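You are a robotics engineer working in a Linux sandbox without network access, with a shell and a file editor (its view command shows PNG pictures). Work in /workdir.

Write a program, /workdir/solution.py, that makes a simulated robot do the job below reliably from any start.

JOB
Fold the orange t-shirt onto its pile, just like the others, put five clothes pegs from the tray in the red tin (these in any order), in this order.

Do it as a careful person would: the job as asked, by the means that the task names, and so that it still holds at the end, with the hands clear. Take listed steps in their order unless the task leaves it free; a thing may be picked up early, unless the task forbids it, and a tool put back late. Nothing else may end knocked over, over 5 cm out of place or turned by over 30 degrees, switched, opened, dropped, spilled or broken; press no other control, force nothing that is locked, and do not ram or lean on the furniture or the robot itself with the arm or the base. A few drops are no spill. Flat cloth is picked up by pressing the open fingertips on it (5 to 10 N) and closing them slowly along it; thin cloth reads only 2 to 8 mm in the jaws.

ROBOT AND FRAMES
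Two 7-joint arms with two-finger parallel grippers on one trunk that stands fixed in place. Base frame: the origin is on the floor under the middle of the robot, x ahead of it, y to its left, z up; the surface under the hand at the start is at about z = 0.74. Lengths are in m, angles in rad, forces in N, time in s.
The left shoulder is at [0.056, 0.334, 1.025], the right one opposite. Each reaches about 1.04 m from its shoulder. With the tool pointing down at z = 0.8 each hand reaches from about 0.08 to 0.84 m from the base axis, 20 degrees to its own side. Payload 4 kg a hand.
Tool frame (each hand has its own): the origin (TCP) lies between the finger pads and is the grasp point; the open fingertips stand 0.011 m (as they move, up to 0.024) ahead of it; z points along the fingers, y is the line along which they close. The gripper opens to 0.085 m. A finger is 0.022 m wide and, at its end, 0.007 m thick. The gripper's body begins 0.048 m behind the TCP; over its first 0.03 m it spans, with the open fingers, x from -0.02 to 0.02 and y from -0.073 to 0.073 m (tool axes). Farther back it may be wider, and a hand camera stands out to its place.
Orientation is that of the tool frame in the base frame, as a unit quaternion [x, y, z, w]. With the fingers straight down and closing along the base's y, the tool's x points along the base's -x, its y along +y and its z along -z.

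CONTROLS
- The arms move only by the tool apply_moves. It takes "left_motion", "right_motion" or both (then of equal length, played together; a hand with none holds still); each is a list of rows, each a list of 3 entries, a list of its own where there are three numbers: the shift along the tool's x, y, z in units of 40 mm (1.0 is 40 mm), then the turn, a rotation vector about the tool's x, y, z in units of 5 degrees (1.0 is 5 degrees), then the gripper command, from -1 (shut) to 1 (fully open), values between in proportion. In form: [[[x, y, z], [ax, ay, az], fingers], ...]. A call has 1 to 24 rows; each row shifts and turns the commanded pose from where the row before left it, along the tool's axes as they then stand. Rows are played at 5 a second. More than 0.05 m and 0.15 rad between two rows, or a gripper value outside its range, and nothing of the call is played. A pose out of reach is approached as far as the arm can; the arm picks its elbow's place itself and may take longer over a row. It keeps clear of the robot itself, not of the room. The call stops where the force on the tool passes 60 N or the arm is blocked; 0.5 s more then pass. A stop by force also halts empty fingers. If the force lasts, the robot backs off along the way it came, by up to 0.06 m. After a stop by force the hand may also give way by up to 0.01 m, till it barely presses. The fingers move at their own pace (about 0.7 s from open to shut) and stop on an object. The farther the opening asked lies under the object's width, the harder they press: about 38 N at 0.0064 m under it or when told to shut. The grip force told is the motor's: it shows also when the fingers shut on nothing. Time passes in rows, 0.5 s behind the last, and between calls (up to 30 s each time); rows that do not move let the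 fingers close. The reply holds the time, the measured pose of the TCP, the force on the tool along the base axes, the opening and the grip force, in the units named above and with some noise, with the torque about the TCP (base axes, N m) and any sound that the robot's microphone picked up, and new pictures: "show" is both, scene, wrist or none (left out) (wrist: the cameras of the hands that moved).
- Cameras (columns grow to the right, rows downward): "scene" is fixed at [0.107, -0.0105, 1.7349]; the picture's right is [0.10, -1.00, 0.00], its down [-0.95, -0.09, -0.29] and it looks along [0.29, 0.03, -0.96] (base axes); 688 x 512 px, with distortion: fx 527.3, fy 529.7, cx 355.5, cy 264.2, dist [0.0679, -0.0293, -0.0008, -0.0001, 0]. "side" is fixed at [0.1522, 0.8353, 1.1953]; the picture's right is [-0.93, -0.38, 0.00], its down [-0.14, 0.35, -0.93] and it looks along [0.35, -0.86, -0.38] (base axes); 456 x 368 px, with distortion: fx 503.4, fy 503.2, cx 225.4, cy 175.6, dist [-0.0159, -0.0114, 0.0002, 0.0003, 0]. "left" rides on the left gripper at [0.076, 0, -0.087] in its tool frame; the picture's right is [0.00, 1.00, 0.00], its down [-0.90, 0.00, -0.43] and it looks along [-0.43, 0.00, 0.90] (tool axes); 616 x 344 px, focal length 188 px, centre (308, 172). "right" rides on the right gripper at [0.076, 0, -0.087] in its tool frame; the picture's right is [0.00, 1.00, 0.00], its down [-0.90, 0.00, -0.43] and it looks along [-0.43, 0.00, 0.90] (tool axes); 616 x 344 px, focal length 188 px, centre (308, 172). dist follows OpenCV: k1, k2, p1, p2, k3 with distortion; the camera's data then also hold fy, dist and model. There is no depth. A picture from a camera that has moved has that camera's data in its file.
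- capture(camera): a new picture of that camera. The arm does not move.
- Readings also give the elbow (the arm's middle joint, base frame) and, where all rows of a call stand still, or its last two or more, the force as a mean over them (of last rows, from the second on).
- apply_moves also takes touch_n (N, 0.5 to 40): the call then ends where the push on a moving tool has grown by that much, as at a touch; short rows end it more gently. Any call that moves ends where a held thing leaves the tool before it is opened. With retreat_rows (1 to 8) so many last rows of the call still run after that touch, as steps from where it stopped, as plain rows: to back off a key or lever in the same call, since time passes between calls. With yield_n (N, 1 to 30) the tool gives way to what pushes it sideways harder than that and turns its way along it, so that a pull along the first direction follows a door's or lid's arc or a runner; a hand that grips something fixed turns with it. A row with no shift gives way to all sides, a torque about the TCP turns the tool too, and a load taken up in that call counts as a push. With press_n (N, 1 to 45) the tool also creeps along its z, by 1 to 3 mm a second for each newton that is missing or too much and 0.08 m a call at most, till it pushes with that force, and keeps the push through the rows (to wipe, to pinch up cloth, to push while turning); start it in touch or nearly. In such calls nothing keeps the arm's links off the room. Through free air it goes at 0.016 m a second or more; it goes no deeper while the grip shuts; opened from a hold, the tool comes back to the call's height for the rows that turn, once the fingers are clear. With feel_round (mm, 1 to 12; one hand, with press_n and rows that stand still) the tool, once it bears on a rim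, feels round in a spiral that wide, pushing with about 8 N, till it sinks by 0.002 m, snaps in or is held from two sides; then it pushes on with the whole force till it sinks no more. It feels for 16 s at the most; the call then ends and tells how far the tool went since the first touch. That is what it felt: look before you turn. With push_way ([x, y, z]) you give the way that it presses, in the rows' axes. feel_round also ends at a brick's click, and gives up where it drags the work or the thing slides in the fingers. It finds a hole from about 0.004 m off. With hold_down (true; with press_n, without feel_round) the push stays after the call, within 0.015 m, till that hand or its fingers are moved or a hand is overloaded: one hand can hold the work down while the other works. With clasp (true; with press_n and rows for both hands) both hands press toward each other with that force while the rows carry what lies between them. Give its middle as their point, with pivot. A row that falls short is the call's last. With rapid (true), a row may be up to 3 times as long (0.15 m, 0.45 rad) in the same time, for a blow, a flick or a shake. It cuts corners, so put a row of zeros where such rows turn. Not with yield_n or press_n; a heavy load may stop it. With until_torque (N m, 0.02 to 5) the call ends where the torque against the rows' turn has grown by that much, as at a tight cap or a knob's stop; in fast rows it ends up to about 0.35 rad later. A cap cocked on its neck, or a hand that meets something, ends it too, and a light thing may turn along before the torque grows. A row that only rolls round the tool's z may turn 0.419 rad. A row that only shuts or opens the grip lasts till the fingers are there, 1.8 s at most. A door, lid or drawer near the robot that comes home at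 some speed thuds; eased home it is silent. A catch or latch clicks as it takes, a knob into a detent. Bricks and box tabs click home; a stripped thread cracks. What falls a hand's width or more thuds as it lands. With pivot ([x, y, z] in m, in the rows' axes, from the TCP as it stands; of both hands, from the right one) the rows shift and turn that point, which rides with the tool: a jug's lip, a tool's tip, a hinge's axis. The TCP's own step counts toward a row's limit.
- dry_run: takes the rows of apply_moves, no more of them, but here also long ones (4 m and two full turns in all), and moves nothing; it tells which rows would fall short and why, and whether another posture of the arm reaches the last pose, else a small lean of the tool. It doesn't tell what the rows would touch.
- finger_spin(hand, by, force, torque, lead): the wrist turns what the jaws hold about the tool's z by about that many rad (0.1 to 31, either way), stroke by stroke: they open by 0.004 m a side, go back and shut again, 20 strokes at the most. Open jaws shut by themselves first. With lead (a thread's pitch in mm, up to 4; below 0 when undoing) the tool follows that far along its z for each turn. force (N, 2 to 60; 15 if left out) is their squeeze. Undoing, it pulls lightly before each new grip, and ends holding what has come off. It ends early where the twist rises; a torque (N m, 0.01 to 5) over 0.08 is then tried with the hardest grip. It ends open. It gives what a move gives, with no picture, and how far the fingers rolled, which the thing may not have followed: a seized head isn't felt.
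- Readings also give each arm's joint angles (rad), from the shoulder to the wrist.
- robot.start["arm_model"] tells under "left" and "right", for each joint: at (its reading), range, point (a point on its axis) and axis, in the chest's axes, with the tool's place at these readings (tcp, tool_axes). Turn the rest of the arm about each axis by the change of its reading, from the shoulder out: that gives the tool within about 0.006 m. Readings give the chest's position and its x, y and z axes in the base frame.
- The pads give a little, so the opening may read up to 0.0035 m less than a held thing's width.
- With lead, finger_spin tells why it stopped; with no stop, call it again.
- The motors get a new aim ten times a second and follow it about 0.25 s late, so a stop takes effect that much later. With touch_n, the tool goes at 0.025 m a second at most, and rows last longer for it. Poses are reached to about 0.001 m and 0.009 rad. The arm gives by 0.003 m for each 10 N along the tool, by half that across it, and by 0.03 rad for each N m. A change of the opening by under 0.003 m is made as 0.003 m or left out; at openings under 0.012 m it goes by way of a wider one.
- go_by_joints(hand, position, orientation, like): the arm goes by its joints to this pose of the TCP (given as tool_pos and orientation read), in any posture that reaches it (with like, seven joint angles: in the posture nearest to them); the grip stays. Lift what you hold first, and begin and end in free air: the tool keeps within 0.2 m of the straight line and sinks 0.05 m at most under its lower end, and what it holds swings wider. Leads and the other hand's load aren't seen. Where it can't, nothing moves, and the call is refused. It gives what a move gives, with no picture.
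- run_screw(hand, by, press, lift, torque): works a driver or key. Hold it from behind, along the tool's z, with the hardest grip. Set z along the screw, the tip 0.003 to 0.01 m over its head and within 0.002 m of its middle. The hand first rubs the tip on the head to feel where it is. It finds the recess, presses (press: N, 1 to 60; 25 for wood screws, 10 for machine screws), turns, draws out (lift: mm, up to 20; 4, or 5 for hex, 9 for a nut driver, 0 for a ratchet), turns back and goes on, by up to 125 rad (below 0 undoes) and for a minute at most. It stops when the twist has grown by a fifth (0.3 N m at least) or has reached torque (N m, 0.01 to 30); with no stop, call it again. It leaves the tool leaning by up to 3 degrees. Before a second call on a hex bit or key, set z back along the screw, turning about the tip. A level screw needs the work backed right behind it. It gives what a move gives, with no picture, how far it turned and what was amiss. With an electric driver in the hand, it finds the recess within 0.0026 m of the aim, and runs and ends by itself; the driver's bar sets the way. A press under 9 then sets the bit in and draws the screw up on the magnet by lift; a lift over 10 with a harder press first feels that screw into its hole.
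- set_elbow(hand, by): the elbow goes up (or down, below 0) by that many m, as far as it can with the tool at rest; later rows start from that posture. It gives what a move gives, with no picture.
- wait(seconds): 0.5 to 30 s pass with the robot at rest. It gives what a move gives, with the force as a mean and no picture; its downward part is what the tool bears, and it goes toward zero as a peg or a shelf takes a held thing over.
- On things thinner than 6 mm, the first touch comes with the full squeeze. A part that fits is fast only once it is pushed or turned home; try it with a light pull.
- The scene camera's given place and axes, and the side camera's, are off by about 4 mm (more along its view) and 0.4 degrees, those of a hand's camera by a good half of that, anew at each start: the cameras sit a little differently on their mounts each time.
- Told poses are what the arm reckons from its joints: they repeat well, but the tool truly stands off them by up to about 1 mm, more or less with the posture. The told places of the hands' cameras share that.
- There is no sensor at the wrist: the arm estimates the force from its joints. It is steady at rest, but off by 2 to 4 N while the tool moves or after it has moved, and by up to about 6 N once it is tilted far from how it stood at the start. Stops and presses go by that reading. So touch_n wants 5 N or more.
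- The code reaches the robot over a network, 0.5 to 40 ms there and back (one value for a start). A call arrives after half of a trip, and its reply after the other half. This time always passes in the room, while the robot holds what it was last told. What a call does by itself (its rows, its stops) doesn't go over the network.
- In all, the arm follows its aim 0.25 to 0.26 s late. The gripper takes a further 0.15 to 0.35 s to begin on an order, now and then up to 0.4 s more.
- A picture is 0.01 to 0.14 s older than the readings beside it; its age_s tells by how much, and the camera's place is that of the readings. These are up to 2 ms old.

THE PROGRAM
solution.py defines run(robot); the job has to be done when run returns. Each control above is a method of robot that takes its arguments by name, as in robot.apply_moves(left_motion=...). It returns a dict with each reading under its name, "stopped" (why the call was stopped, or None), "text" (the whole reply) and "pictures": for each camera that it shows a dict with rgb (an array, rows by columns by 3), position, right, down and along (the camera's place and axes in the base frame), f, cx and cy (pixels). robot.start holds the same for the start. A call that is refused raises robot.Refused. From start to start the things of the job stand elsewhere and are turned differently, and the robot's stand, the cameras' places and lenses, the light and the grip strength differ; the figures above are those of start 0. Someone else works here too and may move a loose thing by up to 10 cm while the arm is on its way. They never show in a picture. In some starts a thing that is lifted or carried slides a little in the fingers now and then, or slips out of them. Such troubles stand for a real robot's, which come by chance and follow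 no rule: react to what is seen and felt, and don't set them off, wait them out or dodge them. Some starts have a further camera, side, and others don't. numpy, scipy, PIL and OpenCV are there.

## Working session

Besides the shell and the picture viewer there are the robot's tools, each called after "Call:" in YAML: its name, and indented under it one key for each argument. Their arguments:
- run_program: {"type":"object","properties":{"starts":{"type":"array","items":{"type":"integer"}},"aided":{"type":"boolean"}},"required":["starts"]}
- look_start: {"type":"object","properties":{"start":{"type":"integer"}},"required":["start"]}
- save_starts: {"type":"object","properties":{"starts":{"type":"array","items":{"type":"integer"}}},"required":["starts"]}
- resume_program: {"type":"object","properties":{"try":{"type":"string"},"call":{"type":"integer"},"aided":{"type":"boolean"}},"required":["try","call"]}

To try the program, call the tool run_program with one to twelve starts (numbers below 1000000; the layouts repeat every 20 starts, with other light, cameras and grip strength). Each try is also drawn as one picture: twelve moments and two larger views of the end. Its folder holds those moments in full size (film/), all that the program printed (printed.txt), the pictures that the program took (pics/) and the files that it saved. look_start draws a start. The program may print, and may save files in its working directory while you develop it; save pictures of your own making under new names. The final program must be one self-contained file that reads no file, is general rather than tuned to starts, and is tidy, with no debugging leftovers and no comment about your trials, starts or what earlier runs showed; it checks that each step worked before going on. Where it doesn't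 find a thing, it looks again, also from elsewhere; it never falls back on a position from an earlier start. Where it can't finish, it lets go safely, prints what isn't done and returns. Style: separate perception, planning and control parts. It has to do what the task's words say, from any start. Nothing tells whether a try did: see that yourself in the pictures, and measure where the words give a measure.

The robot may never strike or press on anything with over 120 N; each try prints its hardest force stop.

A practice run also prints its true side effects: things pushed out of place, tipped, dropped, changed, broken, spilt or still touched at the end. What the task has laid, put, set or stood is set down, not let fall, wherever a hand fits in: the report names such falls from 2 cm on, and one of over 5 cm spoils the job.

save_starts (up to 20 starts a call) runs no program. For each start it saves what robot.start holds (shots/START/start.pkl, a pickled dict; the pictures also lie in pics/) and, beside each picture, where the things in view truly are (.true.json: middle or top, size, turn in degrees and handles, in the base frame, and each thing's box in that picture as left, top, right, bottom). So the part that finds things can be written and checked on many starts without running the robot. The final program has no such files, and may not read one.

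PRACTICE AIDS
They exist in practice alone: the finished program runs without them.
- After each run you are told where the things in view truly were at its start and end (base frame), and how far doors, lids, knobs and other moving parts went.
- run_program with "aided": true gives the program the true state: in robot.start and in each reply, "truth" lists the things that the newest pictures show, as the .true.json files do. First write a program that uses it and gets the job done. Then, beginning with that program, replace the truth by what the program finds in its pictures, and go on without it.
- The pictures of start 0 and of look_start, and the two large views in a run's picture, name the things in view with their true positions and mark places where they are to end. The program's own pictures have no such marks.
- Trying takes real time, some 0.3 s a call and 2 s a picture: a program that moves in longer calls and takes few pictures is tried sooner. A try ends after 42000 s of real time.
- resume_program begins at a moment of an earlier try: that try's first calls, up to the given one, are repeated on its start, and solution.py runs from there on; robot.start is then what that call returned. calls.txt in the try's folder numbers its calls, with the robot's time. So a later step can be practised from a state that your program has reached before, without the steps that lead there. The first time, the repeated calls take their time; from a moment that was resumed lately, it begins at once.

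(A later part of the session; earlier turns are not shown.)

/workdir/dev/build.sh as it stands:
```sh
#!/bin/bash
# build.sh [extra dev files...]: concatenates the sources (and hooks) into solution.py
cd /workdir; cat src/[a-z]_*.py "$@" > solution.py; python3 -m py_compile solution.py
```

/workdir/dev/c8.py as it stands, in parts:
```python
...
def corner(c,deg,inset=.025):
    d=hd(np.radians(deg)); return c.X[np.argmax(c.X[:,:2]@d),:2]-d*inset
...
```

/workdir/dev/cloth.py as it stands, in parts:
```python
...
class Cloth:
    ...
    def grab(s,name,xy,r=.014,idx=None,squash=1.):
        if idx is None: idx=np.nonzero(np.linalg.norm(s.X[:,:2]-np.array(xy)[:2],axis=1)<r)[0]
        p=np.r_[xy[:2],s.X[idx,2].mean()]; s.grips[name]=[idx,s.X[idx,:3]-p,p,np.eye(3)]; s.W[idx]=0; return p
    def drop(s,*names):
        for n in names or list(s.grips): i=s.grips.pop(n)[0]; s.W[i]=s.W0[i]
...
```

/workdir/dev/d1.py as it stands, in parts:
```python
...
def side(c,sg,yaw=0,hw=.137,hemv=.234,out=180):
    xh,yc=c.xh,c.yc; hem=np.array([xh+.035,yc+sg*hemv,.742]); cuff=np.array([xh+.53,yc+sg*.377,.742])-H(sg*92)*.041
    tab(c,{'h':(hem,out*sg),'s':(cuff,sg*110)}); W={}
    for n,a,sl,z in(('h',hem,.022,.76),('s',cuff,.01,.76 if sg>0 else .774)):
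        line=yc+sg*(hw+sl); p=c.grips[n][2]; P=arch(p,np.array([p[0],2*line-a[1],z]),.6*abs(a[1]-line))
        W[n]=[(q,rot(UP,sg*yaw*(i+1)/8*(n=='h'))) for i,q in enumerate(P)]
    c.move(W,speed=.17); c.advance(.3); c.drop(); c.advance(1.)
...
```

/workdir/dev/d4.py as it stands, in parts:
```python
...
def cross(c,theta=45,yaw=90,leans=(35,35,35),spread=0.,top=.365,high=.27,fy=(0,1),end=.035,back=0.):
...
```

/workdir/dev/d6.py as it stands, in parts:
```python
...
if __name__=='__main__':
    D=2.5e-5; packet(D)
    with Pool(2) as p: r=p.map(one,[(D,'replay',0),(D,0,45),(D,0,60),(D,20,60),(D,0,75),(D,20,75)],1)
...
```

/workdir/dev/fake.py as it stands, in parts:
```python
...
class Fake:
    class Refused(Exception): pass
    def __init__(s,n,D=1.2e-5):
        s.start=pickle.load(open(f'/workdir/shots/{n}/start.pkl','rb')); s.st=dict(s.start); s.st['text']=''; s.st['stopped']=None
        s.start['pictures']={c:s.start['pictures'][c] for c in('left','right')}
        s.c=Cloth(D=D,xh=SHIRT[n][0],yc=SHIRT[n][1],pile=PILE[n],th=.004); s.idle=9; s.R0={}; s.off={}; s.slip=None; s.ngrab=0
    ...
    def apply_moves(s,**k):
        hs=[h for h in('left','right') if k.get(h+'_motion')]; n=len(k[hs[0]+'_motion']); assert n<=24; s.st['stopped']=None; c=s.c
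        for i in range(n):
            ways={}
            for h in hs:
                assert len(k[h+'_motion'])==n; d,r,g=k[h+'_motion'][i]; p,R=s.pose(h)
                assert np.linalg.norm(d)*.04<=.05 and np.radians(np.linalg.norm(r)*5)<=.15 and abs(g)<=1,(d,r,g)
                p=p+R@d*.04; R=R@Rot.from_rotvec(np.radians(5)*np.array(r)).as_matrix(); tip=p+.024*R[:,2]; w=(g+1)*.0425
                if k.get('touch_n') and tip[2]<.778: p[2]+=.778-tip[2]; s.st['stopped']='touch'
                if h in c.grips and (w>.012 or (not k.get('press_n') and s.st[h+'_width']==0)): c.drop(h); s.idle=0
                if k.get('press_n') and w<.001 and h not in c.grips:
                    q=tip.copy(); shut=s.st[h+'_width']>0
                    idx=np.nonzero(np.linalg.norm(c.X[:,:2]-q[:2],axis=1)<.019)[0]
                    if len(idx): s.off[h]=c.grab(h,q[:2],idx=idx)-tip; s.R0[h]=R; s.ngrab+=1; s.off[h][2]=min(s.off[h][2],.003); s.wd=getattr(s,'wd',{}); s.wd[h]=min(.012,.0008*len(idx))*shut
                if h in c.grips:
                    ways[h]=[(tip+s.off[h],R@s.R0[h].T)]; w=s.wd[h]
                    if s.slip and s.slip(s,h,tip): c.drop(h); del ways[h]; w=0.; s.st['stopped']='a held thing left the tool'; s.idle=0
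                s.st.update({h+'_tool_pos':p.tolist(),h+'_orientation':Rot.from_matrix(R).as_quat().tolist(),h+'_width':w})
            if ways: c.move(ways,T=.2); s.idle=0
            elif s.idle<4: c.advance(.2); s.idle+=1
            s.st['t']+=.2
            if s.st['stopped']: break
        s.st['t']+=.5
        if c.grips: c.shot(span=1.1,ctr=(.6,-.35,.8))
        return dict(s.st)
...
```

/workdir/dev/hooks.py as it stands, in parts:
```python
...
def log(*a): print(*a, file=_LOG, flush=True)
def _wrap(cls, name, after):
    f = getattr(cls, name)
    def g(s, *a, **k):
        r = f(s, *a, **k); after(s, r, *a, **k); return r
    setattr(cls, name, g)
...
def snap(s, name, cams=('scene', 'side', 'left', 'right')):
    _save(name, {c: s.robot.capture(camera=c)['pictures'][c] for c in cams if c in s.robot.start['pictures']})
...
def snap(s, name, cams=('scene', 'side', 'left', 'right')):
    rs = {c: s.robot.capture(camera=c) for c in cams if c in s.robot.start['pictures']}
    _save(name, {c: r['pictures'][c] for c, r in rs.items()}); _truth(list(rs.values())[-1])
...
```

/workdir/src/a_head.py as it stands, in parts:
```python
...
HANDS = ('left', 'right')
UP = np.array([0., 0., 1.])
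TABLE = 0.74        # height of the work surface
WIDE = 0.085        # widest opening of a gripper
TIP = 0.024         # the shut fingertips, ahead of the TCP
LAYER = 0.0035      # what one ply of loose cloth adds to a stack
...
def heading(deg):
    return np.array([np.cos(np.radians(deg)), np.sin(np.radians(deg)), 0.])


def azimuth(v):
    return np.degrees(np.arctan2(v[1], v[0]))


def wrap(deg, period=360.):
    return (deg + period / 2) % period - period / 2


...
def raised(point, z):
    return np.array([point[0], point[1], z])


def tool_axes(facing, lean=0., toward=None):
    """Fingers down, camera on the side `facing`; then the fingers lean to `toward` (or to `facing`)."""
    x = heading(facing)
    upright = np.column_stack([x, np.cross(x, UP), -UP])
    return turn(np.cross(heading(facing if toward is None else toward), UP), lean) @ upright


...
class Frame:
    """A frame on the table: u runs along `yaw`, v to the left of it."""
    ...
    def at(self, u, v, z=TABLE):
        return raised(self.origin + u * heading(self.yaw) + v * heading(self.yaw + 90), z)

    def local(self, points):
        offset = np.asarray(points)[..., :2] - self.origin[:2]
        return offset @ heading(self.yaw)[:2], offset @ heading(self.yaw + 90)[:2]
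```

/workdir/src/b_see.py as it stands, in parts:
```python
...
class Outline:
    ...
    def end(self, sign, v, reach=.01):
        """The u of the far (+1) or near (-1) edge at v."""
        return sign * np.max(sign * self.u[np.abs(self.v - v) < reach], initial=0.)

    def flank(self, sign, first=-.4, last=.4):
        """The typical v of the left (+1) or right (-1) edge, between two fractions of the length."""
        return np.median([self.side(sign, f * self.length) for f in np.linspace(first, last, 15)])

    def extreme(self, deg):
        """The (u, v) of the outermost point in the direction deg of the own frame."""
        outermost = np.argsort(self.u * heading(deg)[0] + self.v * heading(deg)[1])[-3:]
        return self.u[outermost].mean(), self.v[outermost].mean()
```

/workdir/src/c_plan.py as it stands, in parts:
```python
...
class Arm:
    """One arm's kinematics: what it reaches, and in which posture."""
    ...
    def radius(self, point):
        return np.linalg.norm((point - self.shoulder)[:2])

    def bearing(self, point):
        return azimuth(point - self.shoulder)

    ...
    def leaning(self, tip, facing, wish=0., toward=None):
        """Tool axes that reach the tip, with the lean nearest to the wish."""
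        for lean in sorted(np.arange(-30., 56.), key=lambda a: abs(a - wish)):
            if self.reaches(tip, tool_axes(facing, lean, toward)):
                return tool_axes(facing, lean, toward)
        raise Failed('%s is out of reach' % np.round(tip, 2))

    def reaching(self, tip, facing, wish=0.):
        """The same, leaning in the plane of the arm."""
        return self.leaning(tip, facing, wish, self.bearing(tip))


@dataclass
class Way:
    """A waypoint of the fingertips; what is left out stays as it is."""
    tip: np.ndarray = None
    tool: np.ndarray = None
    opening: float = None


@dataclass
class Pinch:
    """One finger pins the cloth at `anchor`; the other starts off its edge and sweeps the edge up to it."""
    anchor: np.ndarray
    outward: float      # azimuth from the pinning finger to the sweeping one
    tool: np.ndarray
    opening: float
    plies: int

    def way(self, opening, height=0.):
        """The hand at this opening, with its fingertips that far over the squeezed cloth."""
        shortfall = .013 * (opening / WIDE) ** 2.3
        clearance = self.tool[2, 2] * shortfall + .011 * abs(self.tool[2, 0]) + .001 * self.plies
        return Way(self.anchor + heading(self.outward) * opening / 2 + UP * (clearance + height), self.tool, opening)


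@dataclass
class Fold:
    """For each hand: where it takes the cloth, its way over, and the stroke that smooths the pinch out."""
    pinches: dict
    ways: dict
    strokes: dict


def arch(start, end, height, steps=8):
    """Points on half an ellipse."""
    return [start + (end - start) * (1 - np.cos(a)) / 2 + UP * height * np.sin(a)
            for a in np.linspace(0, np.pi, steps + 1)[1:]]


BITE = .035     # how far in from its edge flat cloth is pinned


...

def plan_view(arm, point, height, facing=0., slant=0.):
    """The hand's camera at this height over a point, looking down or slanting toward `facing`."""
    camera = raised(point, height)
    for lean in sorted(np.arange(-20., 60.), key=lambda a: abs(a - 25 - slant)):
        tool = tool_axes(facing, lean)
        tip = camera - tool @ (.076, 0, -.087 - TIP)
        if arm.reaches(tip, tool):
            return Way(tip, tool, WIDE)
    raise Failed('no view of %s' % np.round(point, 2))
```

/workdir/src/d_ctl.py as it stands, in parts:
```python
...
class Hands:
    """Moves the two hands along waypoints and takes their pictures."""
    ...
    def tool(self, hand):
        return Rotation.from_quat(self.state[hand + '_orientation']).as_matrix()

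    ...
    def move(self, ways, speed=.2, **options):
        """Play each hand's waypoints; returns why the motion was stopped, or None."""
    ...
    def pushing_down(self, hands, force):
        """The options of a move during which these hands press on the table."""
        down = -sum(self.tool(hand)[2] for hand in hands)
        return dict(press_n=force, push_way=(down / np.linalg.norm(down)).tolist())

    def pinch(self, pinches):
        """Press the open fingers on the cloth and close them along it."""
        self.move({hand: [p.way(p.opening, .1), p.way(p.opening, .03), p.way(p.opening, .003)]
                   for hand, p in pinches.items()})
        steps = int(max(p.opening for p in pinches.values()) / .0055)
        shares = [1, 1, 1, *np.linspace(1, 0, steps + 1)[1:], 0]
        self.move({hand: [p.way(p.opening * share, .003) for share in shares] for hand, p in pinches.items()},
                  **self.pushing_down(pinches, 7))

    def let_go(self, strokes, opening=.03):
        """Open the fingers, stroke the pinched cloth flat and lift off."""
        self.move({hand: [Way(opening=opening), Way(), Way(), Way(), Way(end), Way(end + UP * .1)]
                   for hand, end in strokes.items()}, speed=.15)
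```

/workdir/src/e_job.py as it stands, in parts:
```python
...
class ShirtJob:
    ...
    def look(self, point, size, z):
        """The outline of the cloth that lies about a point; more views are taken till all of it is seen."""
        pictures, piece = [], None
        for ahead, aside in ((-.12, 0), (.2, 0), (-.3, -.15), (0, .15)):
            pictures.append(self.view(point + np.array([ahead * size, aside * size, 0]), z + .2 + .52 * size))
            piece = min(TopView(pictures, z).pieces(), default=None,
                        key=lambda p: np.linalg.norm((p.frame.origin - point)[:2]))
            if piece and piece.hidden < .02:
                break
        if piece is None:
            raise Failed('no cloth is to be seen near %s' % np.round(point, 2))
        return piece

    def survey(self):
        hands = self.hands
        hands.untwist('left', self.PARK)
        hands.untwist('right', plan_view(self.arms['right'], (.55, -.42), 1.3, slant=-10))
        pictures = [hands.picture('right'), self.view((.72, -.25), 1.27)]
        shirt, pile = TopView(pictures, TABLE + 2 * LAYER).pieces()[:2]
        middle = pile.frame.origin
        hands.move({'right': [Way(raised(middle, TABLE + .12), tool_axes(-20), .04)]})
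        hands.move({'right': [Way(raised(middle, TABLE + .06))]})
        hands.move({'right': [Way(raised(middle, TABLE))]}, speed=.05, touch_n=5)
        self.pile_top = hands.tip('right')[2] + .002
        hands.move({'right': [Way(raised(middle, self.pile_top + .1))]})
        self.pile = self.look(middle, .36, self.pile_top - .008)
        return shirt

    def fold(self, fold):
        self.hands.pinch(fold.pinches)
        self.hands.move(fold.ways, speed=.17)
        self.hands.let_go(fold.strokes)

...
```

View /tmp/a.png

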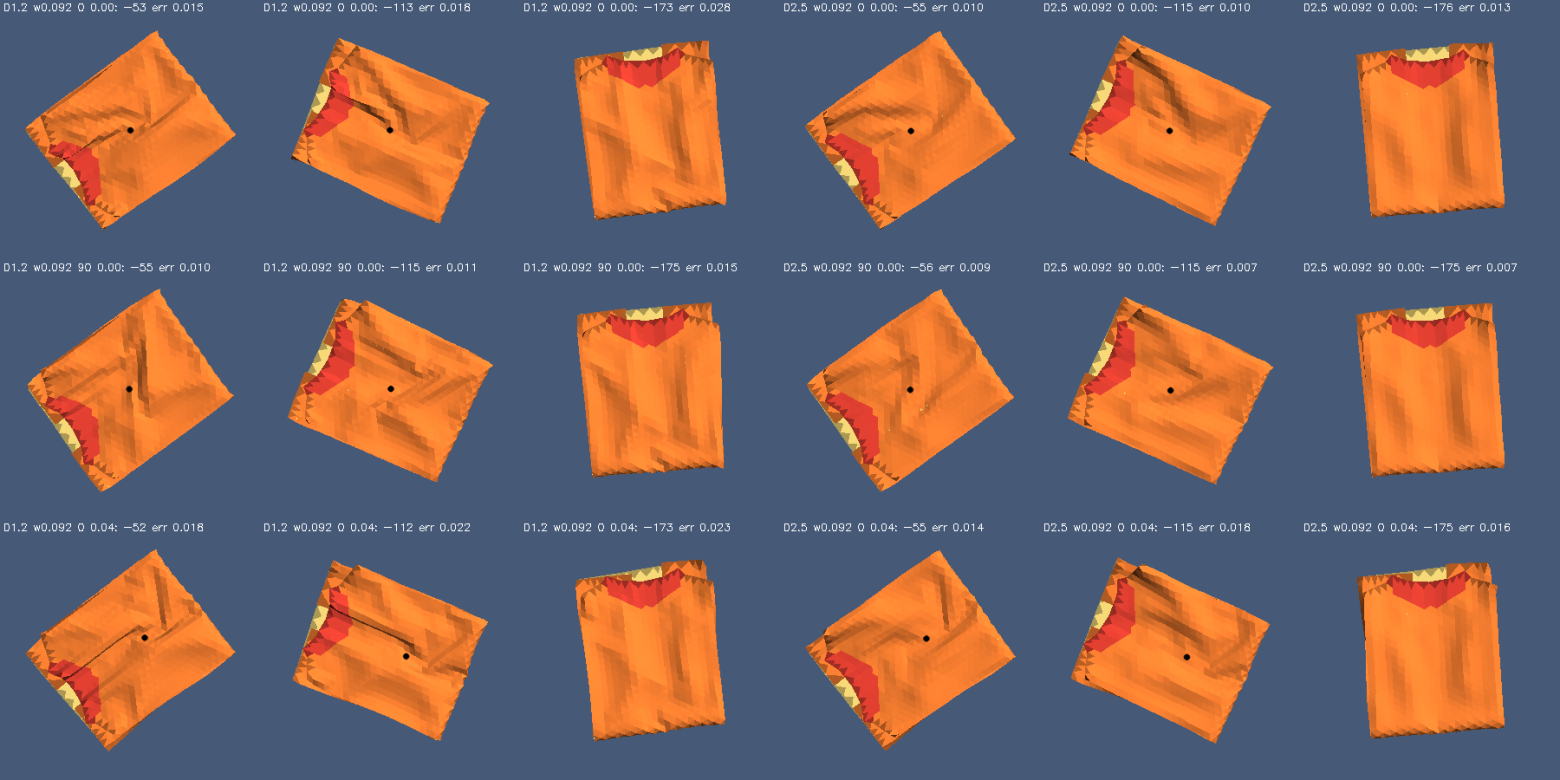

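```bash
cd /workdir; cp -r src /workdir/dev/src_007; python3 - <<'E'
s=open('src/c_plan.py').read()
a=s.index("@dataclass\nclass Way:")
s=s[:a]+'''@dataclass
class Way:
    """A waypoint of the fingertips; what is left out stays as it is."""
    tip: np.ndarray = None
    tool: np.ndarray = None
    opening: float = None

    def backed(self, distance):
        return replace(self, tip=self.tip - distance * self.tool[:, 2])


def clearance(tool, opening):
    """How far the point TIP lies over the lowest edge of the fingers."""
    return tool[2, 2] * .013 * (opening / WIDE) ** 2.3 + .011 * abs(tool[2, 0])


@dataclass
class Pinch:
    """One finger pins the cloth at `anchor`; the other starts off its edge and sweeps the edge up to it."""
    anchor: np.ndarray
    outward: float      # azimuth from the pinning finger to the sweeping one
    tool: np.ndarray
    opening: float
    plies: int

    def way(self, opening, height=0.):
        """The hand at this opening, with its fingertips that far over the squeezed cloth."""
        rise = clearance(self.tool, opening) + .001 * self.plies + height
        return Way(self.anchor + heading(self.outward) * opening / 2 + UP * rise, self.tool, opening)


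@dataclass
class Carry:
    """For each hand: where it takes the cloth, its way, and the stroke that smooths the pinch out."""
    pinches: dict
    ways: dict
    strokes: dict


def arch(start, end, height, steps=8):
    """Points on half an ellipse."""
    return [start + (end - start) * (1 - np.cos(a)) / 2 + UP * height * np.sin(a)
            for a in np.linspace(0, np.pi, steps + 1)[1:]]


BITE = .035     # how far in from its edge flat cloth is pinned
P = dict(hem_yaw=0, hem_stroke=.07, back=.06, plough=.023, lift=.035, press=5, skew=0, up=.052)


def plan_side_fold(arms, shirt, sign, edge):
    """Fold the left (+1) or right (-1) side in, so that the folded edge comes to lie at v = edge."""
    frame, fold = shirt.frame, Carry({}, {}, {})
    hem_v = shirt.flank(sign, -.42, -.3) - sign * .015
    hem = frame.at(shirt.end(-1, hem_v - sign * .02, .02) + BITE, hem_v)
    cuff = frame.at(*shirt.extreme(sign * 80)) - heading(frame.yaw + sign * 92) * (BITE + .006)
    near_hand, far_hand = HANDS if arms['right'].radius(cuff) < Arm.SPAN else HANDS[::-1]
    own_side = 1 if near_hand == 'left' else -1
    for hand, anchor, facing, lean, outward, slack, plies, stroke, twist in (
            (near_hand, hem, -90 * own_side, 0 if sign == own_side else 45, 180, .024, 4, P['hem_stroke'], P['hem_yaw']),
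            (far_hand, cuff, sign * 20, 0, sign * 110, .012, 6 - 2 * sign, .05, 0)):
        arm, facing = arms[hand], frame.yaw + facing
        fold.pinches[hand] = Pinch(anchor, frame.yaw + outward, arm.leaning(anchor, facing, lean), .05, 2)
        u, v = frame.local(anchor)
        line = edge + sign * slack
        tips = arch(anchor + UP * .005, frame.at(u, 2 * line - v, TABLE + plies * LAYER + .006), .6 * abs(v - line))
        tips.append(frame.at(u, 2 * line - v - sign * stroke, TABLE + plies * LAYER))
        ways = [Way(tip, arm.reaching(tip, facing + sign * twist * min(1, (k + 1) / 8), lean, facing if lean else None))
                for k, tip in enumerate(tips)]
        fold.ways[hand], fold.strokes[hand] = ways[:-1], ways[-1:]
    return fold


def shoulder_points(strip):
    """Where the strip is pinned for the cross fold: just below its two shoulders."""
    u = strip.length / 2 - P['up']
    return {hand: strip.frame.at(u, strip.side(sign, u - .01, .015) - sign * BITE) for hand, sign in zip(HANDS, (1, -1))}


def plan_cross_fold(arms, strip, length):
    """Lift the collar end, which draws the hem away from the table's edge, and lay it over onto the hem."""
    frame, fold = strip.frame, Carry({}, {}, {})
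    height, drawn, bend, curl = .24, .11, .015, .1
    edge = strip.length / 2 + drawn - length - bend
    for (hand, anchor), sign, skew in zip(shoulder_points(strip).items(), (1, -1), (-15, 0)):
        arm, facing = arms[hand], frame.yaw + skew
        fold.pinches[hand] = Pinch(anchor, facing + sign * 90, arm.leaning(anchor, facing), .05, 4)
        u, v = frame.local(anchor)
        landing = edge - length + curl + strip.length / 2 - u
        tips = [frame.at(u, v, TABLE + .02), frame.at(u, v, TABLE + height / 2), frame.at(u, v, TABLE + height)]
        tips += [frame.at(edge + (landing - edge) * np.sin(a), v, TABLE + .036 + (height - .026) * np.cos(a))
                 for a in np.linspace(0, np.pi / 2, 7)]
        fold.ways[hand] = [Way(tip, arm.leaning(tip, facing)) for tip in tips]
        low = TABLE + P['plough']
        tips = [frame.at(landing, v, low + .06), frame.at(landing + P['back'], v, low + .04)] if P['back'] else []
        tips += [frame.at(landing + P['back'], v, low), frame.at(edge - length - .02, v, low)]
        fold.strokes[hand] = [Way(tip, arm.leaning(tip, facing), .05) for tip in tips]
    return fold


def plan_shove(arm, start, goal, facing):
    """Slide and turn cloth under the open fingers, from one frame to another; it turns well within reach."""
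    turn_by = goal.yaw - start.yaw
    middle = goal.origin if abs(turn_by) < 30 else start.origin + (min(goal.origin[0], .74) - start.origin[0], 0, 0)
    ways = []
    for f in np.linspace(0, 1, 13):
        ways.append((start.origin + (middle - start.origin) * np.sin(f * np.pi / 2), facing + turn_by * f))
    ways += [(middle + (goal.origin - middle) * f, facing + turn_by) for f in (.5, 1)]
    tools = [arm.leaning(point, yaw) for point, yaw in ways]
    return [Way(point + UP * (clearance(tool, WIDE) + .008), tool, WIDE) for (point, _), tool in zip(ways, tools)]


class Transfer:
    """The packet is drawn onto the pile by its near right corner, over the pile's far left corner."""
    BITE, OPENING, INSET = .04, .062, .028
    HELD = .015         # how much of the bite stays between the jaws and the fold
    TRAIL = .26         # from the held corner to the point that the packet swings about

    @staticmethod
    def staging(pile, length, width, farthest):
        """Where the packet waits beside the pile."""
        u = min(pile.length / 2 - .02, farthest - length - pile.frame.origin[0])
        return Frame(pile.frame.at(u + length / 2, pile.width / 2 + .025 + width / 2), pile.frame.yaw)

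    @classmethod
    def heading_after(cls, points, direction):
        """The direction in which a trailing thing points after being drawn along these points."""
        for a, b in zip(points, points[1:]):
            lag = np.radians(wrap(direction - azimuth(b - a)))
            direction = azimuth(b - a) + np.degrees(2 * np.arctan(np.tan(lag / 2) * np.exp(-np.linalg.norm((b - a)[:2]) / cls.TRAIL)))
        return direction

    @classmethod
    def plan(cls, arm, packet, pile, pile_top):
        frame, middle = packet.frame, (packet.flank(1) + packet.flank(-1)) / 2
        v = packet.side(-1, .05 - packet.length / 2) + cls.INSET
        u = packet.end(-1, v)
        pinch = Pinch(frame.at(u + cls.BITE, v), frame.yaw + 180, arm.leaning(frame.at(u, v), frame.yaw - 90), cls.OPENING, 8)
        goal = pile.frame.at(u + cls.HELD, v - middle)
        diagonal = azimuth((u + cls.HELD, v - middle))
        way_in = heading(pile.frame.yaw + diagonal + P['skew'])

        def path(swerve):
            aside = np.cross(UP, way_in) * swerve
            return [pinch.anchor, goal - .36 * way_in + aside, goal - .18 * way_in + aside * .6, goal - .07 * way_in + aside * .25, goal]

        swerve = min(np.linspace(-.06, .06, 61), key=lambda s: abs(wrap(
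            cls.heading_after(path(s), frame.yaw + diagonal + P['skew']) - azimuth(way_in))))
        points, ways = path(swerve), []
        for k, lift in enumerate((P['lift'], P['lift'], P['lift'], P['lift'], .016)):
            yaw = cls.heading_after(points[:k + 1], frame.yaw + diagonal + P['skew']) - diagonal - P['skew']
            tip = raised(points[k], pile_top + lift)
            ways.append(Way(tip, arm.reaching(tip, yaw - 90)))
        ways[0].tip = ways[0].tip + (points[1] - points[0]) * .25
        stroke = Way(ways[-1].tip - heading(pile.frame.yaw) * .03 + UP * .006, opening=.05)
        return Carry({'right': pinch}, {'right': ways}, {'right': [stroke]})


'''+s[s.index("def plan_view"):]
s=s.replace('''    def reaching(self, tip, facing, wish=0.):
        """The same, leaning in the plane of the arm."""
        return self.leaning(tip, facing, wish, self.bearing(tip))''','''    def reaching(self, tip, facing, wish=0., toward=None):
        """The same, leaning in the plane of the arm."""
        return self.leaning(tip, facing, wish, self.bearing(tip) if toward is None else toward)''')
open('src/c_plan.py','w').write(s)

s=open('src/d_ctl.py').read()
a=s.index("    def pinch(self")
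s=s[:a]+'''    def pinch(self, pinches):
        """Press the open fingers on the cloth and close them along it."""
        self.move({hand: [p.way(p.opening, .03).backed(.08), p.way(p.opening, .03), p.way(p.opening, .003)]
                   for hand, p in pinches.items()})
        steps = int(max(p.opening for p in pinches.values()) / .0055)
        shares = [1, 1, 1, *np.linspace(1, 0, steps + 1)[1:], 0]
        self.move({hand: [p.way(p.opening * share, .003) for share in shares] for hand, p in pinches.items()},
                  **self.pushing_down(pinches, 7))

    def lift_off(self, hands):
        self.move({hand: [Way(self.tip(hand) + UP * .03, self.tool(hand)).backed(back) for back in (.01, .08)]
                   for hand in hands})

    def let_go(self, strokes, opening=.035):
        """Open the fingers, stroke the pinched cloth flat and lift off."""
        self.move({hand: [Way(opening=opening), Way(), Way(), Way(), *ways] for hand, ways in strokes.items()}, speed=.15)
        self.lift_off(strokes)

    def shove(self, hand, ways, force):
        """Press the fingers on the cloth and take it along."""
        first = ways[0]
        self.move({hand: [replace(first, tip=first.tip + UP * .05).backed(.06), replace(first, tip=first.tip + UP * .04), first]})
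        self.move({hand: [Way()] * 4}, **self.pushing_down([hand], force))
        sunk = self.tip(hand) - first.tip
        self.move({hand: [replace(way, tip=way.tip + sunk * UP) for way in ways[1:]]}, speed=.12, **self.pushing_down([hand], force))
        self.lift_off([hand])
'''
open('src/d_ctl.py','w').write(s)

s=open('src/e_job.py').read()
s=s.replace('''        for ahead, aside in ((-.12, 0), (.2, 0), (-.3, -.15), (0, .15)):''','''        for ahead, aside in ((.2, 0), (-.28, .2), (-.28, -.2), (0, -.4), (0, .4)):''')
s=s.replace('''            if piece and piece.hidden < .02:''','''            if piece and piece.hidden < .03 and len(pictures) > 2:''')
s=s.replace("        return shirt\n","        return self.look(shirt.frame.origin, .7, TABLE + LAYER)\n")
a=s.index("    def fold(self")
s=s[:a]+'''    def carry(self, plan, speed=.17):
        self.hands.pinch(plan.pinches)
        self.hands.move(plan.ways, speed=speed)
        self.hands.let_go(plan.strokes)

    def draw_nearer(self, strip, distance):
        start = strip.frame.at(.06 - strip.length / 2, 0)
        press = Pinch(start, 0, self.arms['left'].leaning(start, -90, 15), 0., 2).way(0, .003)
        self.hands.shove('left', [press, replace(press, tip=press.tip - heading(strip.frame.yaw) * distance)], 6)

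    def run(self):
        shirt = self.survey()
        hem = shirt.frame.at(-shirt.length / 2, 0)
        width, length = self.pile.flank(1) - self.pile.flank(-1), self.pile.length
        self.carry(plan_side_fold(self.arms, shirt, 1, width / 2))
        span = shirt.width
        shirt = self.look(shirt.frame.origin, .7, TABLE + 2 * LAYER)
        edge = (span / 2 - shirt.width / 2 - width / 2 + shirt.flank(1) - width) / 2
        self.carry(plan_side_fold(self.arms, shirt, -1, edge))
        strip = self.look(shirt.frame.at(0, edge + width / 2), .7, TABLE + 2 * LAYER)
        excess = self.arms['left'].radius(shoulder_points(strip)['left']) - .945
        if excess > 0:
            self.draw_nearer(strip, excess * 1.1 + .005)
            strip = self.look(strip.frame.origin, .7, TABLE + 2 * LAYER)
        self.carry(plan_cross_fold(self.arms, strip, length))
        packet = self.look(strip.frame.at(-.1, 0), .36, TABLE + 4 * LAYER)
        stage = Transfer.staging(self.pile, packet.length, packet.width, hem[0] + .73)
        start = Frame(packet.frame.origin, packet.frame.yaw + 180)
        self.hands.move({'right': [Way(raised(start.origin, TABLE + .2), tool_axes(facing)) for facing in (60, 155)]})
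        self.hands.shove('right', plan_shove(self.arms['right'], start, stage, 155), P['press'])
        packet = self.look(stage.origin, .36, TABLE + 4 * LAYER)
        self.carry(Transfer.plan(self.arms['right'], packet, self.pile, self.pile_top), .12)
        self.look(self.pile.frame.origin, .36, self.pile_top + 2 * LAYER)


def run(robot):
    ShirtJob(Hands(robot)).run()
'''
open('src/e_job.py','w').write(s)
E
cat > dev/v8.py <<'E'

VAR = {0: dict(hem_yaw=0, hem_stroke=.07, back=.06, plough=.023, lift=.035, press=5),
       3: dict(hem_yaw=90, hem_stroke=.03, back=0, plough=.02, lift=.05, press=3),
       6: dict(hem_yaw=0, hem_stroke=.07, back=0, plough=.026, lift=.035, press=8),
       8: dict(hem_yaw=90, hem_stroke=.0, back=.06, plough=.028, lift=.05, press=5),
       17: dict(hem_yaw=60, hem_stroke=.06, back=.06, plough=.018, lift=.027, press=4),
       19: dict(hem_yaw=0, hem_stroke=.0, back=0, plough=.015, lift=.07, press=6)}
KEY = {0: 0.3552, 3: 0.2008, 6: 0.3758, 8: 0.5146, 17: 0.2521, 19: 0.2874}
_run = run
def run(robot):
    n = min(KEY, key=lambda k: abs(KEY[k] - robot.start['left_tool_pos'][1])); P.update(VAR[n]); log('variant', n, P)
    _run(robot)
E
cat >> dev/hooks.py <<'E'
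_wrap(Hands, 'lift_off', lambda s, r, *a, **k: snap(s, 'off', ('scene', 'side')))
E
python3 - <<'E'
s=open('/workdir/dev/fake.py').read()
s=s.replace("if h in c.grips and (w>.012 or (not k.get('press_n') and s.st[h+'_width']==0)): c.drop(h); s.idle=0","""if h in c.grips and ((w>.012 and not k.get('press_n')) or (not k.get('press_n') and s.st[h+'_width']==0)): c.drop(h); s.idle=0
                if k.get('press_n') and w>.08 and h not in c.grips:
                    d=c.X[:,:3]-tip; idx=np.nonzero((abs(abs(d@R[:,1])-.046)<.009)&(abs(d[:,:2]@R[:2,0])<.014))[0]
                    s.off[h]=c.grab(h,tip[:2],idx=idx)-tip; s.R0[h]=R; s.wd[h]=w""")
s=s.replace("ways[h]=[(tip+s.off[h],R@s.R0[h].T)]; w=s.wd[h]","""ways[h]=[(tip+s.off[h],R@s.R0[h].T)]; w=s.wd[h]
                    if w>.08: ways[h]=[(np.r_[tip[:2],c.grips[h][2][2]],Rot.from_rotvec([0,0,np.arctan2(R[1,1],R[0,1])-np.arctan2(s.R0[h][1,1],s.R0[h][0,1])]).as_matrix())]""")
s=s.replace("D=1.2e-5","D=2.5e-5")
open('/workdir/dev/fake.py','w').write(s)
E
dev/build.sh dev/hooks.py dev/v8.py && timeout 560 python3 dev/fake.py 0 3 6 8 17 19 2>&1 | tail -4; for s in 0 3 6 8 17 19; do grep LOOK /tmp/fk/$s/log.txt | tail -3 | cut -c1-90; done
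```

```text
           ~~~~~~~~~~~~~~~~~~~~~~~~~~~~~~~~~~~~~~~~~~~~~~~~~~~~~~~^^
    raise self._value
IndexError: list index out of range
LOOK mid [ 0.472 -0.662] yaw 3.2 0.352 x 0.277 flanks 0.138 -0.137 area 0.0939 hidden 0.00
LOOK mid [ 0.582 -0.2  ] yaw -0.1 0.701 x 0.752 flanks 0.249 -0.249 area 0.3685 hidden 0.0
LOOK mid [ 0.535 -0.752] yaw 5.0 0.353 x 0.277 flanks 0.138 -0.137 area 0.0941 hidden 0.00
LOOK mid [ 0.633 -0.25 ] yaw -0.1 0.698 x 0.752 flanks 0.248 -0.249 area 0.3668 hidden 0.0
LOOK mid [ 0.56  -0.604] yaw 15.1 0.353 x 0.277 flanks 0.138 -0.138 area 0.0943 hidden 0.0
LOOK mid [ 0.683 -0.1  ] yaw 0.0 0.702 x 0.752 flanks 0.248 -0.250 area 0.3684 hidden 0.00
LOOK mid [ 0.445 -0.543] yaw 3.2 0.351 x 0.276 flanks 0.138 -0.137 area 0.0938 hidden 0.00
LOOK mid [ 0.582 -0.1  ] yaw 0.1 0.700 x 0.752 flanks 0.250 -0.250 area 0.3688 hidden 0.00
LOOK mid [ 0.503 -0.753] yaw 7.0 0.351 x 0.276 flanks 0.138 -0.138 area 0.0939 hidden 0.00
LOOK mid [ 0.582 -0.25 ] yaw -0.1 0.700 x 0.752 flanks 0.250 -0.249 area 0.3682 hidden 0.0
LOOK mid [ 0.52  -0.666] yaw -1.1 0.352 x 0.277 flanks 0.138 -0.138 area 0.0943 hidden 0.0
LOOK mid [ 0.683 -0.2  ] yaw 0.1 0.699 x 0.752 flanks 0.249 -0.249 area 0.3671 hidden 0.00
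```

```bash
cd /workdir; sed -i 's/    _save(name, {c: r\[.pictures.\]\[c\] for c, r in rs.items()}); _truth(list(rs.values())\[-1\])/    if rs: _save(name, {c: r["pictures"][c] for c, r in rs.items()}); _truth(list(rs.values())[-1])/' dev/hooks.py; dev/build.sh dev/hooks.py dev/v8.py && timeout 560 python3 dev/fake.py 0 3 6 8 17 19 2>&1 | tail -4; for s in 0 3 6 8 17 19; do grep LOOK /tmp/fk/$s/log.txt | tail -3 | cut -c1-90; done
```

```text
LOOK mid [ 0.513 -0.208] yaw 0.1 0.346 x 0.300 flanks 0.148 -0.142 area 0.1002 hidden 0.00
LOOK mid [ 0.771 -0.329] yaw 4.6 0.347 x 0.297 flanks 0.143 -0.147 area 0.0984 hidden 0.00
LOOK mid [ 0.459 -0.66 ] yaw 2.4 0.369 x 0.302 flanks 0.146 -0.150 area 0.1040 hidden 0.00
LOOK mid [ 0.5   -0.247] yaw -0.7 0.355 x 0.297 flanks 0.144 -0.147 area 0.0992 hidden 0.0
LOOK mid [ 0.806 -0.399] yaw 3.8 0.353 x 0.317 flanks 0.136 -0.155 area 0.0943 hidden 0.00
LOOK mid [ 0.524 -0.759] yaw 3.4 0.370 x 0.321 flanks 0.153 -0.147 area 0.1060 hidden 0.00
LOOK mid [ 0.583 -0.094] yaw 0.1 0.338 x 0.296 flanks 0.142 -0.146 area 0.0976 hidden 0.00
LOOK mid [ 0.794 -0.218] yaw 15.0 0.342 x 0.304 flanks 0.148 -0.141 area 0.0979 hidden 0.0
LOOK mid [ 0.553 -0.615] yaw 13.3 0.368 x 0.310 flanks 0.153 -0.146 area 0.1041 hidden 0.0
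LOOK mid [ 0.513 -0.095] yaw -0.7 0.368 x 0.298 flanks 0.143 -0.147 area 0.1034 hidden 0.0
LOOK mid [ 0.76  -0.211] yaw 2.0 0.366 x 0.301 flanks 0.148 -0.144 area 0.1035 hidden 0.00
LOOK mid [ 0.43  -0.546] yaw 1.1 0.377 x 0.304 flanks 0.150 -0.146 area 0.1071 hidden 0.00
LOOK mid [ 0.507 -0.255] yaw -1.1 0.348 x 0.297 flanks 0.141 -0.140 area 0.0983 hidden 0.0
LOOK mid [ 0.748 -0.409] yaw 7.1 0.350 x 0.294 flanks 0.144 -0.141 area 0.0975 hidden 0.00
LOOK mid [ 0.493 -0.765] yaw 4.9 0.370 x 0.312 flanks 0.153 -0.145 area 0.1050 hidden 0.00
LOOK mid [ 0.543 -0.192] yaw -0.3 0.351 x 0.301 flanks 0.143 -0.150 area 0.1007 hidden 0.0
LOOK mid [ 0.857 -0.357] yaw -1.2 0.353 x 0.306 flanks 0.151 -0.144 area 0.1009 hidden 0.0
LOOK mid [ 0.506 -0.67 ] yaw -1.9 0.372 x 0.323 flanks 0.158 -0.150 area 0.1077 hidden 0.0
```

```bash
cd /workdir && ls -la . src dev runs | head -120 && wc -l src/*.py solution.py
```

```text
.:
total 68
drwxr-xr-x  9 agent agent  4096 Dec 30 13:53 .
drwxr-xr-x 22 root  root   4096 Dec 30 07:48 ..
drwxr-xr-x  2 agent agent  4096 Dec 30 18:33 __pycache__
drwxr-xr-x  3 agent agent  4096 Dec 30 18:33 dev
-rw-r--r--  1 agent agent     0 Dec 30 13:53 log.txt
drwxr-xr-x  2 agent agent  4096 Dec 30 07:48 pics
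drwxr-xr-x 25 agent agent  4096 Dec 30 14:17 runs
drwxr-xr-x 22 agent agent  4096 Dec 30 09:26 shots
-rw-r--r--  1 agent agent 32350 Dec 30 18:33 solution.py
drwxr-xr-x  2 agent agent  4096 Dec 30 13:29 src
drwxr-xr-x  3 agent agent  4096 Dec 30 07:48 start0

dev:
total 27080
drwxr-xr-x 3 agent agent    4096 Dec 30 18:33 .
drwxr-xr-x 9 agent agent    4096 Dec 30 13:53 ..
-rwxr-xr-x 1 agent agent     185 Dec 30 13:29 build.sh
-rw-r--r-- 1 agent agent     557 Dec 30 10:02 c1.py
-rw-r--r-- 1 agent agent    1450 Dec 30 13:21 c10.py
-rw-r--r-- 1 agent agent    1424 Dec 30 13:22 c11.py
-rw-r--r-- 1 agent agent    1618 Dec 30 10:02 c2.py
-rw-r--r-- 1 agent agent    1547 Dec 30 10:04 c3.py
-rw-r--r-- 1 agent agent    1482 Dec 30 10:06 c4.py
-rw-r--r-- 1 agent agent    1629 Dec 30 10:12 c5.py
-rw-r--r-- 1 agent agent    1195 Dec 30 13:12 c6.py
-rw-r--r-- 1 agent agent    1318 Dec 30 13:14 c7.py
-rw-r--r-- 1 agent agent    1518 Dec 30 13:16 c8.py
-rw-r--r-- 1 agent agent    1547 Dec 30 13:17 c9.py
-rw-r--r-- 1 agent agent   11577 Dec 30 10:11 cloth.py
-rw-r--r-- 1 agent agent    6295 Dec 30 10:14 ctl.py
-rw-r--r-- 1 agent agent    1887 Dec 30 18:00 d1.py
-rw-r--r-- 1 agent agent     661 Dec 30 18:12 d2.py
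-rw-r--r-- 1 agent agent    1379 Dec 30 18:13 d3.py
-rw-r--r-- 1 agent agent    1948 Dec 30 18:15 d4.py
-rw-r--r-- 1 agent agent     371 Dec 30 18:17 d5.py
-rw-r--r-- 1 agent agent    2299 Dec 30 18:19 d6.py
-rw-r--r-- 1 agent agent     821 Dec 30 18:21 d7.py
-rw-r--r-- 1 agent agent     871 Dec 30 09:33 e1.py
-rw-r--r-- 1 agent agent     899 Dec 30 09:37 e2.py
-rw-r--r-- 1 agent agent     796 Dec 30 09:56 e3.py
-rw-r--r-- 1 agent agent    2916 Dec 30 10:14 e4.py
-rw-r--r-- 1 agent agent    5120 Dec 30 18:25 fake.py
-rw-r--r-- 1 agent agent 1817959 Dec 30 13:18 hem_2e-05.pkl
-rw-r--r-- 1 agent agent 1809799 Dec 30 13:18 hem_7e-06.pkl
-rw-r--r-- 1 agent agent    2924 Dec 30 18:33 hooks.py
-rw-r--r-- 1 agent agent    7492 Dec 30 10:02 jit.py
-rw-r--r-- 1 agent agent    1601 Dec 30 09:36 kin.py
-rw-r--r-- 1 agent agent    4270 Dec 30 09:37 lib.py
-rw-r--r-- 1 agent agent    2474 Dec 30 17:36 looks.py
-rw-r--r-- 1 agent agent    1248 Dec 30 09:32 ortho.py
-rw-r--r-- 1 agent agent 1483497 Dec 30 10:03 packet_1e-05.pkl
-rw-r--r-- 1 agent agent 1622049 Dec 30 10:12 packet_2e-05.pkl
-rw-r--r-- 1 agent agent 1642329 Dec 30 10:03 packet_5e-06.pkl
-rw-r--r-- 1 agent agent 1631601 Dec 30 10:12 packet_7e-06.pkl
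-rw-r--r-- 1 agent agent 1482513 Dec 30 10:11 pk2_1.1e-05.pkl
-rw-r--r-- 1 agent agent 1536849 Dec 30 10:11 pk2_1e-05.pkl
-rw-r--r-- 1 agent agent 1513569 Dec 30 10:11 pk2_2.1e-05.pkl
-rw-r--r-- 1 agent agent 1383129 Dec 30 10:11 pk2_2e-05.pkl
-rw-r--r-- 1 agent agent    1141 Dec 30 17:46 row.py
-rw-r--r-- 1 agent agent    1063 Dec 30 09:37 sheet.py
drwxr-xr-x 2 agent agent    4096 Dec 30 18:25 src_007
-rw-r--r-- 1 agent agent 1435161 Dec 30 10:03 strip_1e-05.pkl
-rw-r--r-- 1 agent agent 1479825 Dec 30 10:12 strip_2e-05.pkl
-rw-r--r-- 1 agent agent 1435785 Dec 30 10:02 strip_5e-06.pkl
-rw-r--r-- 1 agent agent 1467249 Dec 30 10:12 strip_7e-06.pkl
-rw-r--r-- 1 agent agent 1543809 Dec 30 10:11 up_1.1e-05.pkl
-rw-r--r-- 1 agent agent 1482033 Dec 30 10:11 up_1e-05.pkl
-rw-r--r-- 1 agent agent 1336617 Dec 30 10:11 up_2.1e-05.pkl
-rw-r--r-- 1 agent agent 1408713 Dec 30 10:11 up_2e-05.pkl
-rw-r--r-- 1 agent agent    1833 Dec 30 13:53 v7.py
-rw-r--r-- 1 agent agent     746 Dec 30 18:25 v8.py

runs:
total 100
drwxr-xr-x 25 agent agent 4096 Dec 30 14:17 .
drwxr-xr-x  9 agent agent 4096 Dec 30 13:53 ..
drwxr-xr-x  3 agent agent 4096 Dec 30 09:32 002_start8
drwxr-xr-x  4 agent agent 4096 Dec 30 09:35 003_start8
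drwxr-xr-x  4 agent agent 4096 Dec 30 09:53 004_start8
drwxr-xr-x  4 agent agent 4096 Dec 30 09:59 005_start0
drwxr-xr-x  4 agent agent 4096 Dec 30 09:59 005_start10
drwxr-xr-x  4 agent agent 4096 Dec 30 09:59 005_start14
drwxr-xr-x  4 agent agent 4096 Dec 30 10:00 005_start17
drwxr-xr-x  4 agent agent 4096 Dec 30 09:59 005_start18
drwxr-xr-x  4 agent agent 4096 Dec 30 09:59 005_start19
drwxr-xr-x  4 agent agent 4096 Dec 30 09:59 005_start3
drwxr-xr-x  4 agent agent 4096 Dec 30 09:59 005_start6
drwxr-xr-x  4 agent agent 4096 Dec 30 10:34 006_start0
drwxr-xr-x  4 agent agent 4096 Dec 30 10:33 006_start11
drwxr-xr-x  4 agent agent 4096 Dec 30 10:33 006_start12
drwxr-xr-x  4 agent agent 4096 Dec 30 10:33 006_start2
drwxr-xr-x  4 agent agent 4096 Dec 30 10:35 006_start5
drwxr-xr-x  4 agent agent 4096 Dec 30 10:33 006_start9
drwxr-xr-x  4 agent agent 4096 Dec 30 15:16 007_start0
drwxr-xr-x  4 agent agent 4096 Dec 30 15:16 007_start17
drwxr-xr-x  4 agent agent 4096 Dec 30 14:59 007_start19
drwxr-xr-x  4 agent agent 4096 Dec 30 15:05 007_start3
drwxr-xr-x  4 agent agent 4096 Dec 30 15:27 007_start6
drwxr-xr-x  4 agent agent 4096 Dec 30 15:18 007_start8

src:
total 48
drwxr-xr-x 2 agent agent  4096 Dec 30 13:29 .
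drwxr-xr-x 9 agent agent  4096 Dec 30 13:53 ..
-rw-r--r-- 1 agent agent  1886 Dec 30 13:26 a_head.py
-rw-r--r-- 1 agent agent  5458 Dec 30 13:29 b_see.py
-rw-r--r-- 1 agent agent 11663 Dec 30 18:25 c_plan.py
-rw-r--r-- 1 agent agent  5476 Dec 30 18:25 d_ctl.py
-rw-r--r-- 1 agent agent  4197 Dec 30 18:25 e_job.py
   62 src/a_head.py
  110 src/b_see.py
  225 src/c_plan.py
  102 src/d_ctl.py
   80 src/e_job.py
  642 solution.py
 1221 total
```

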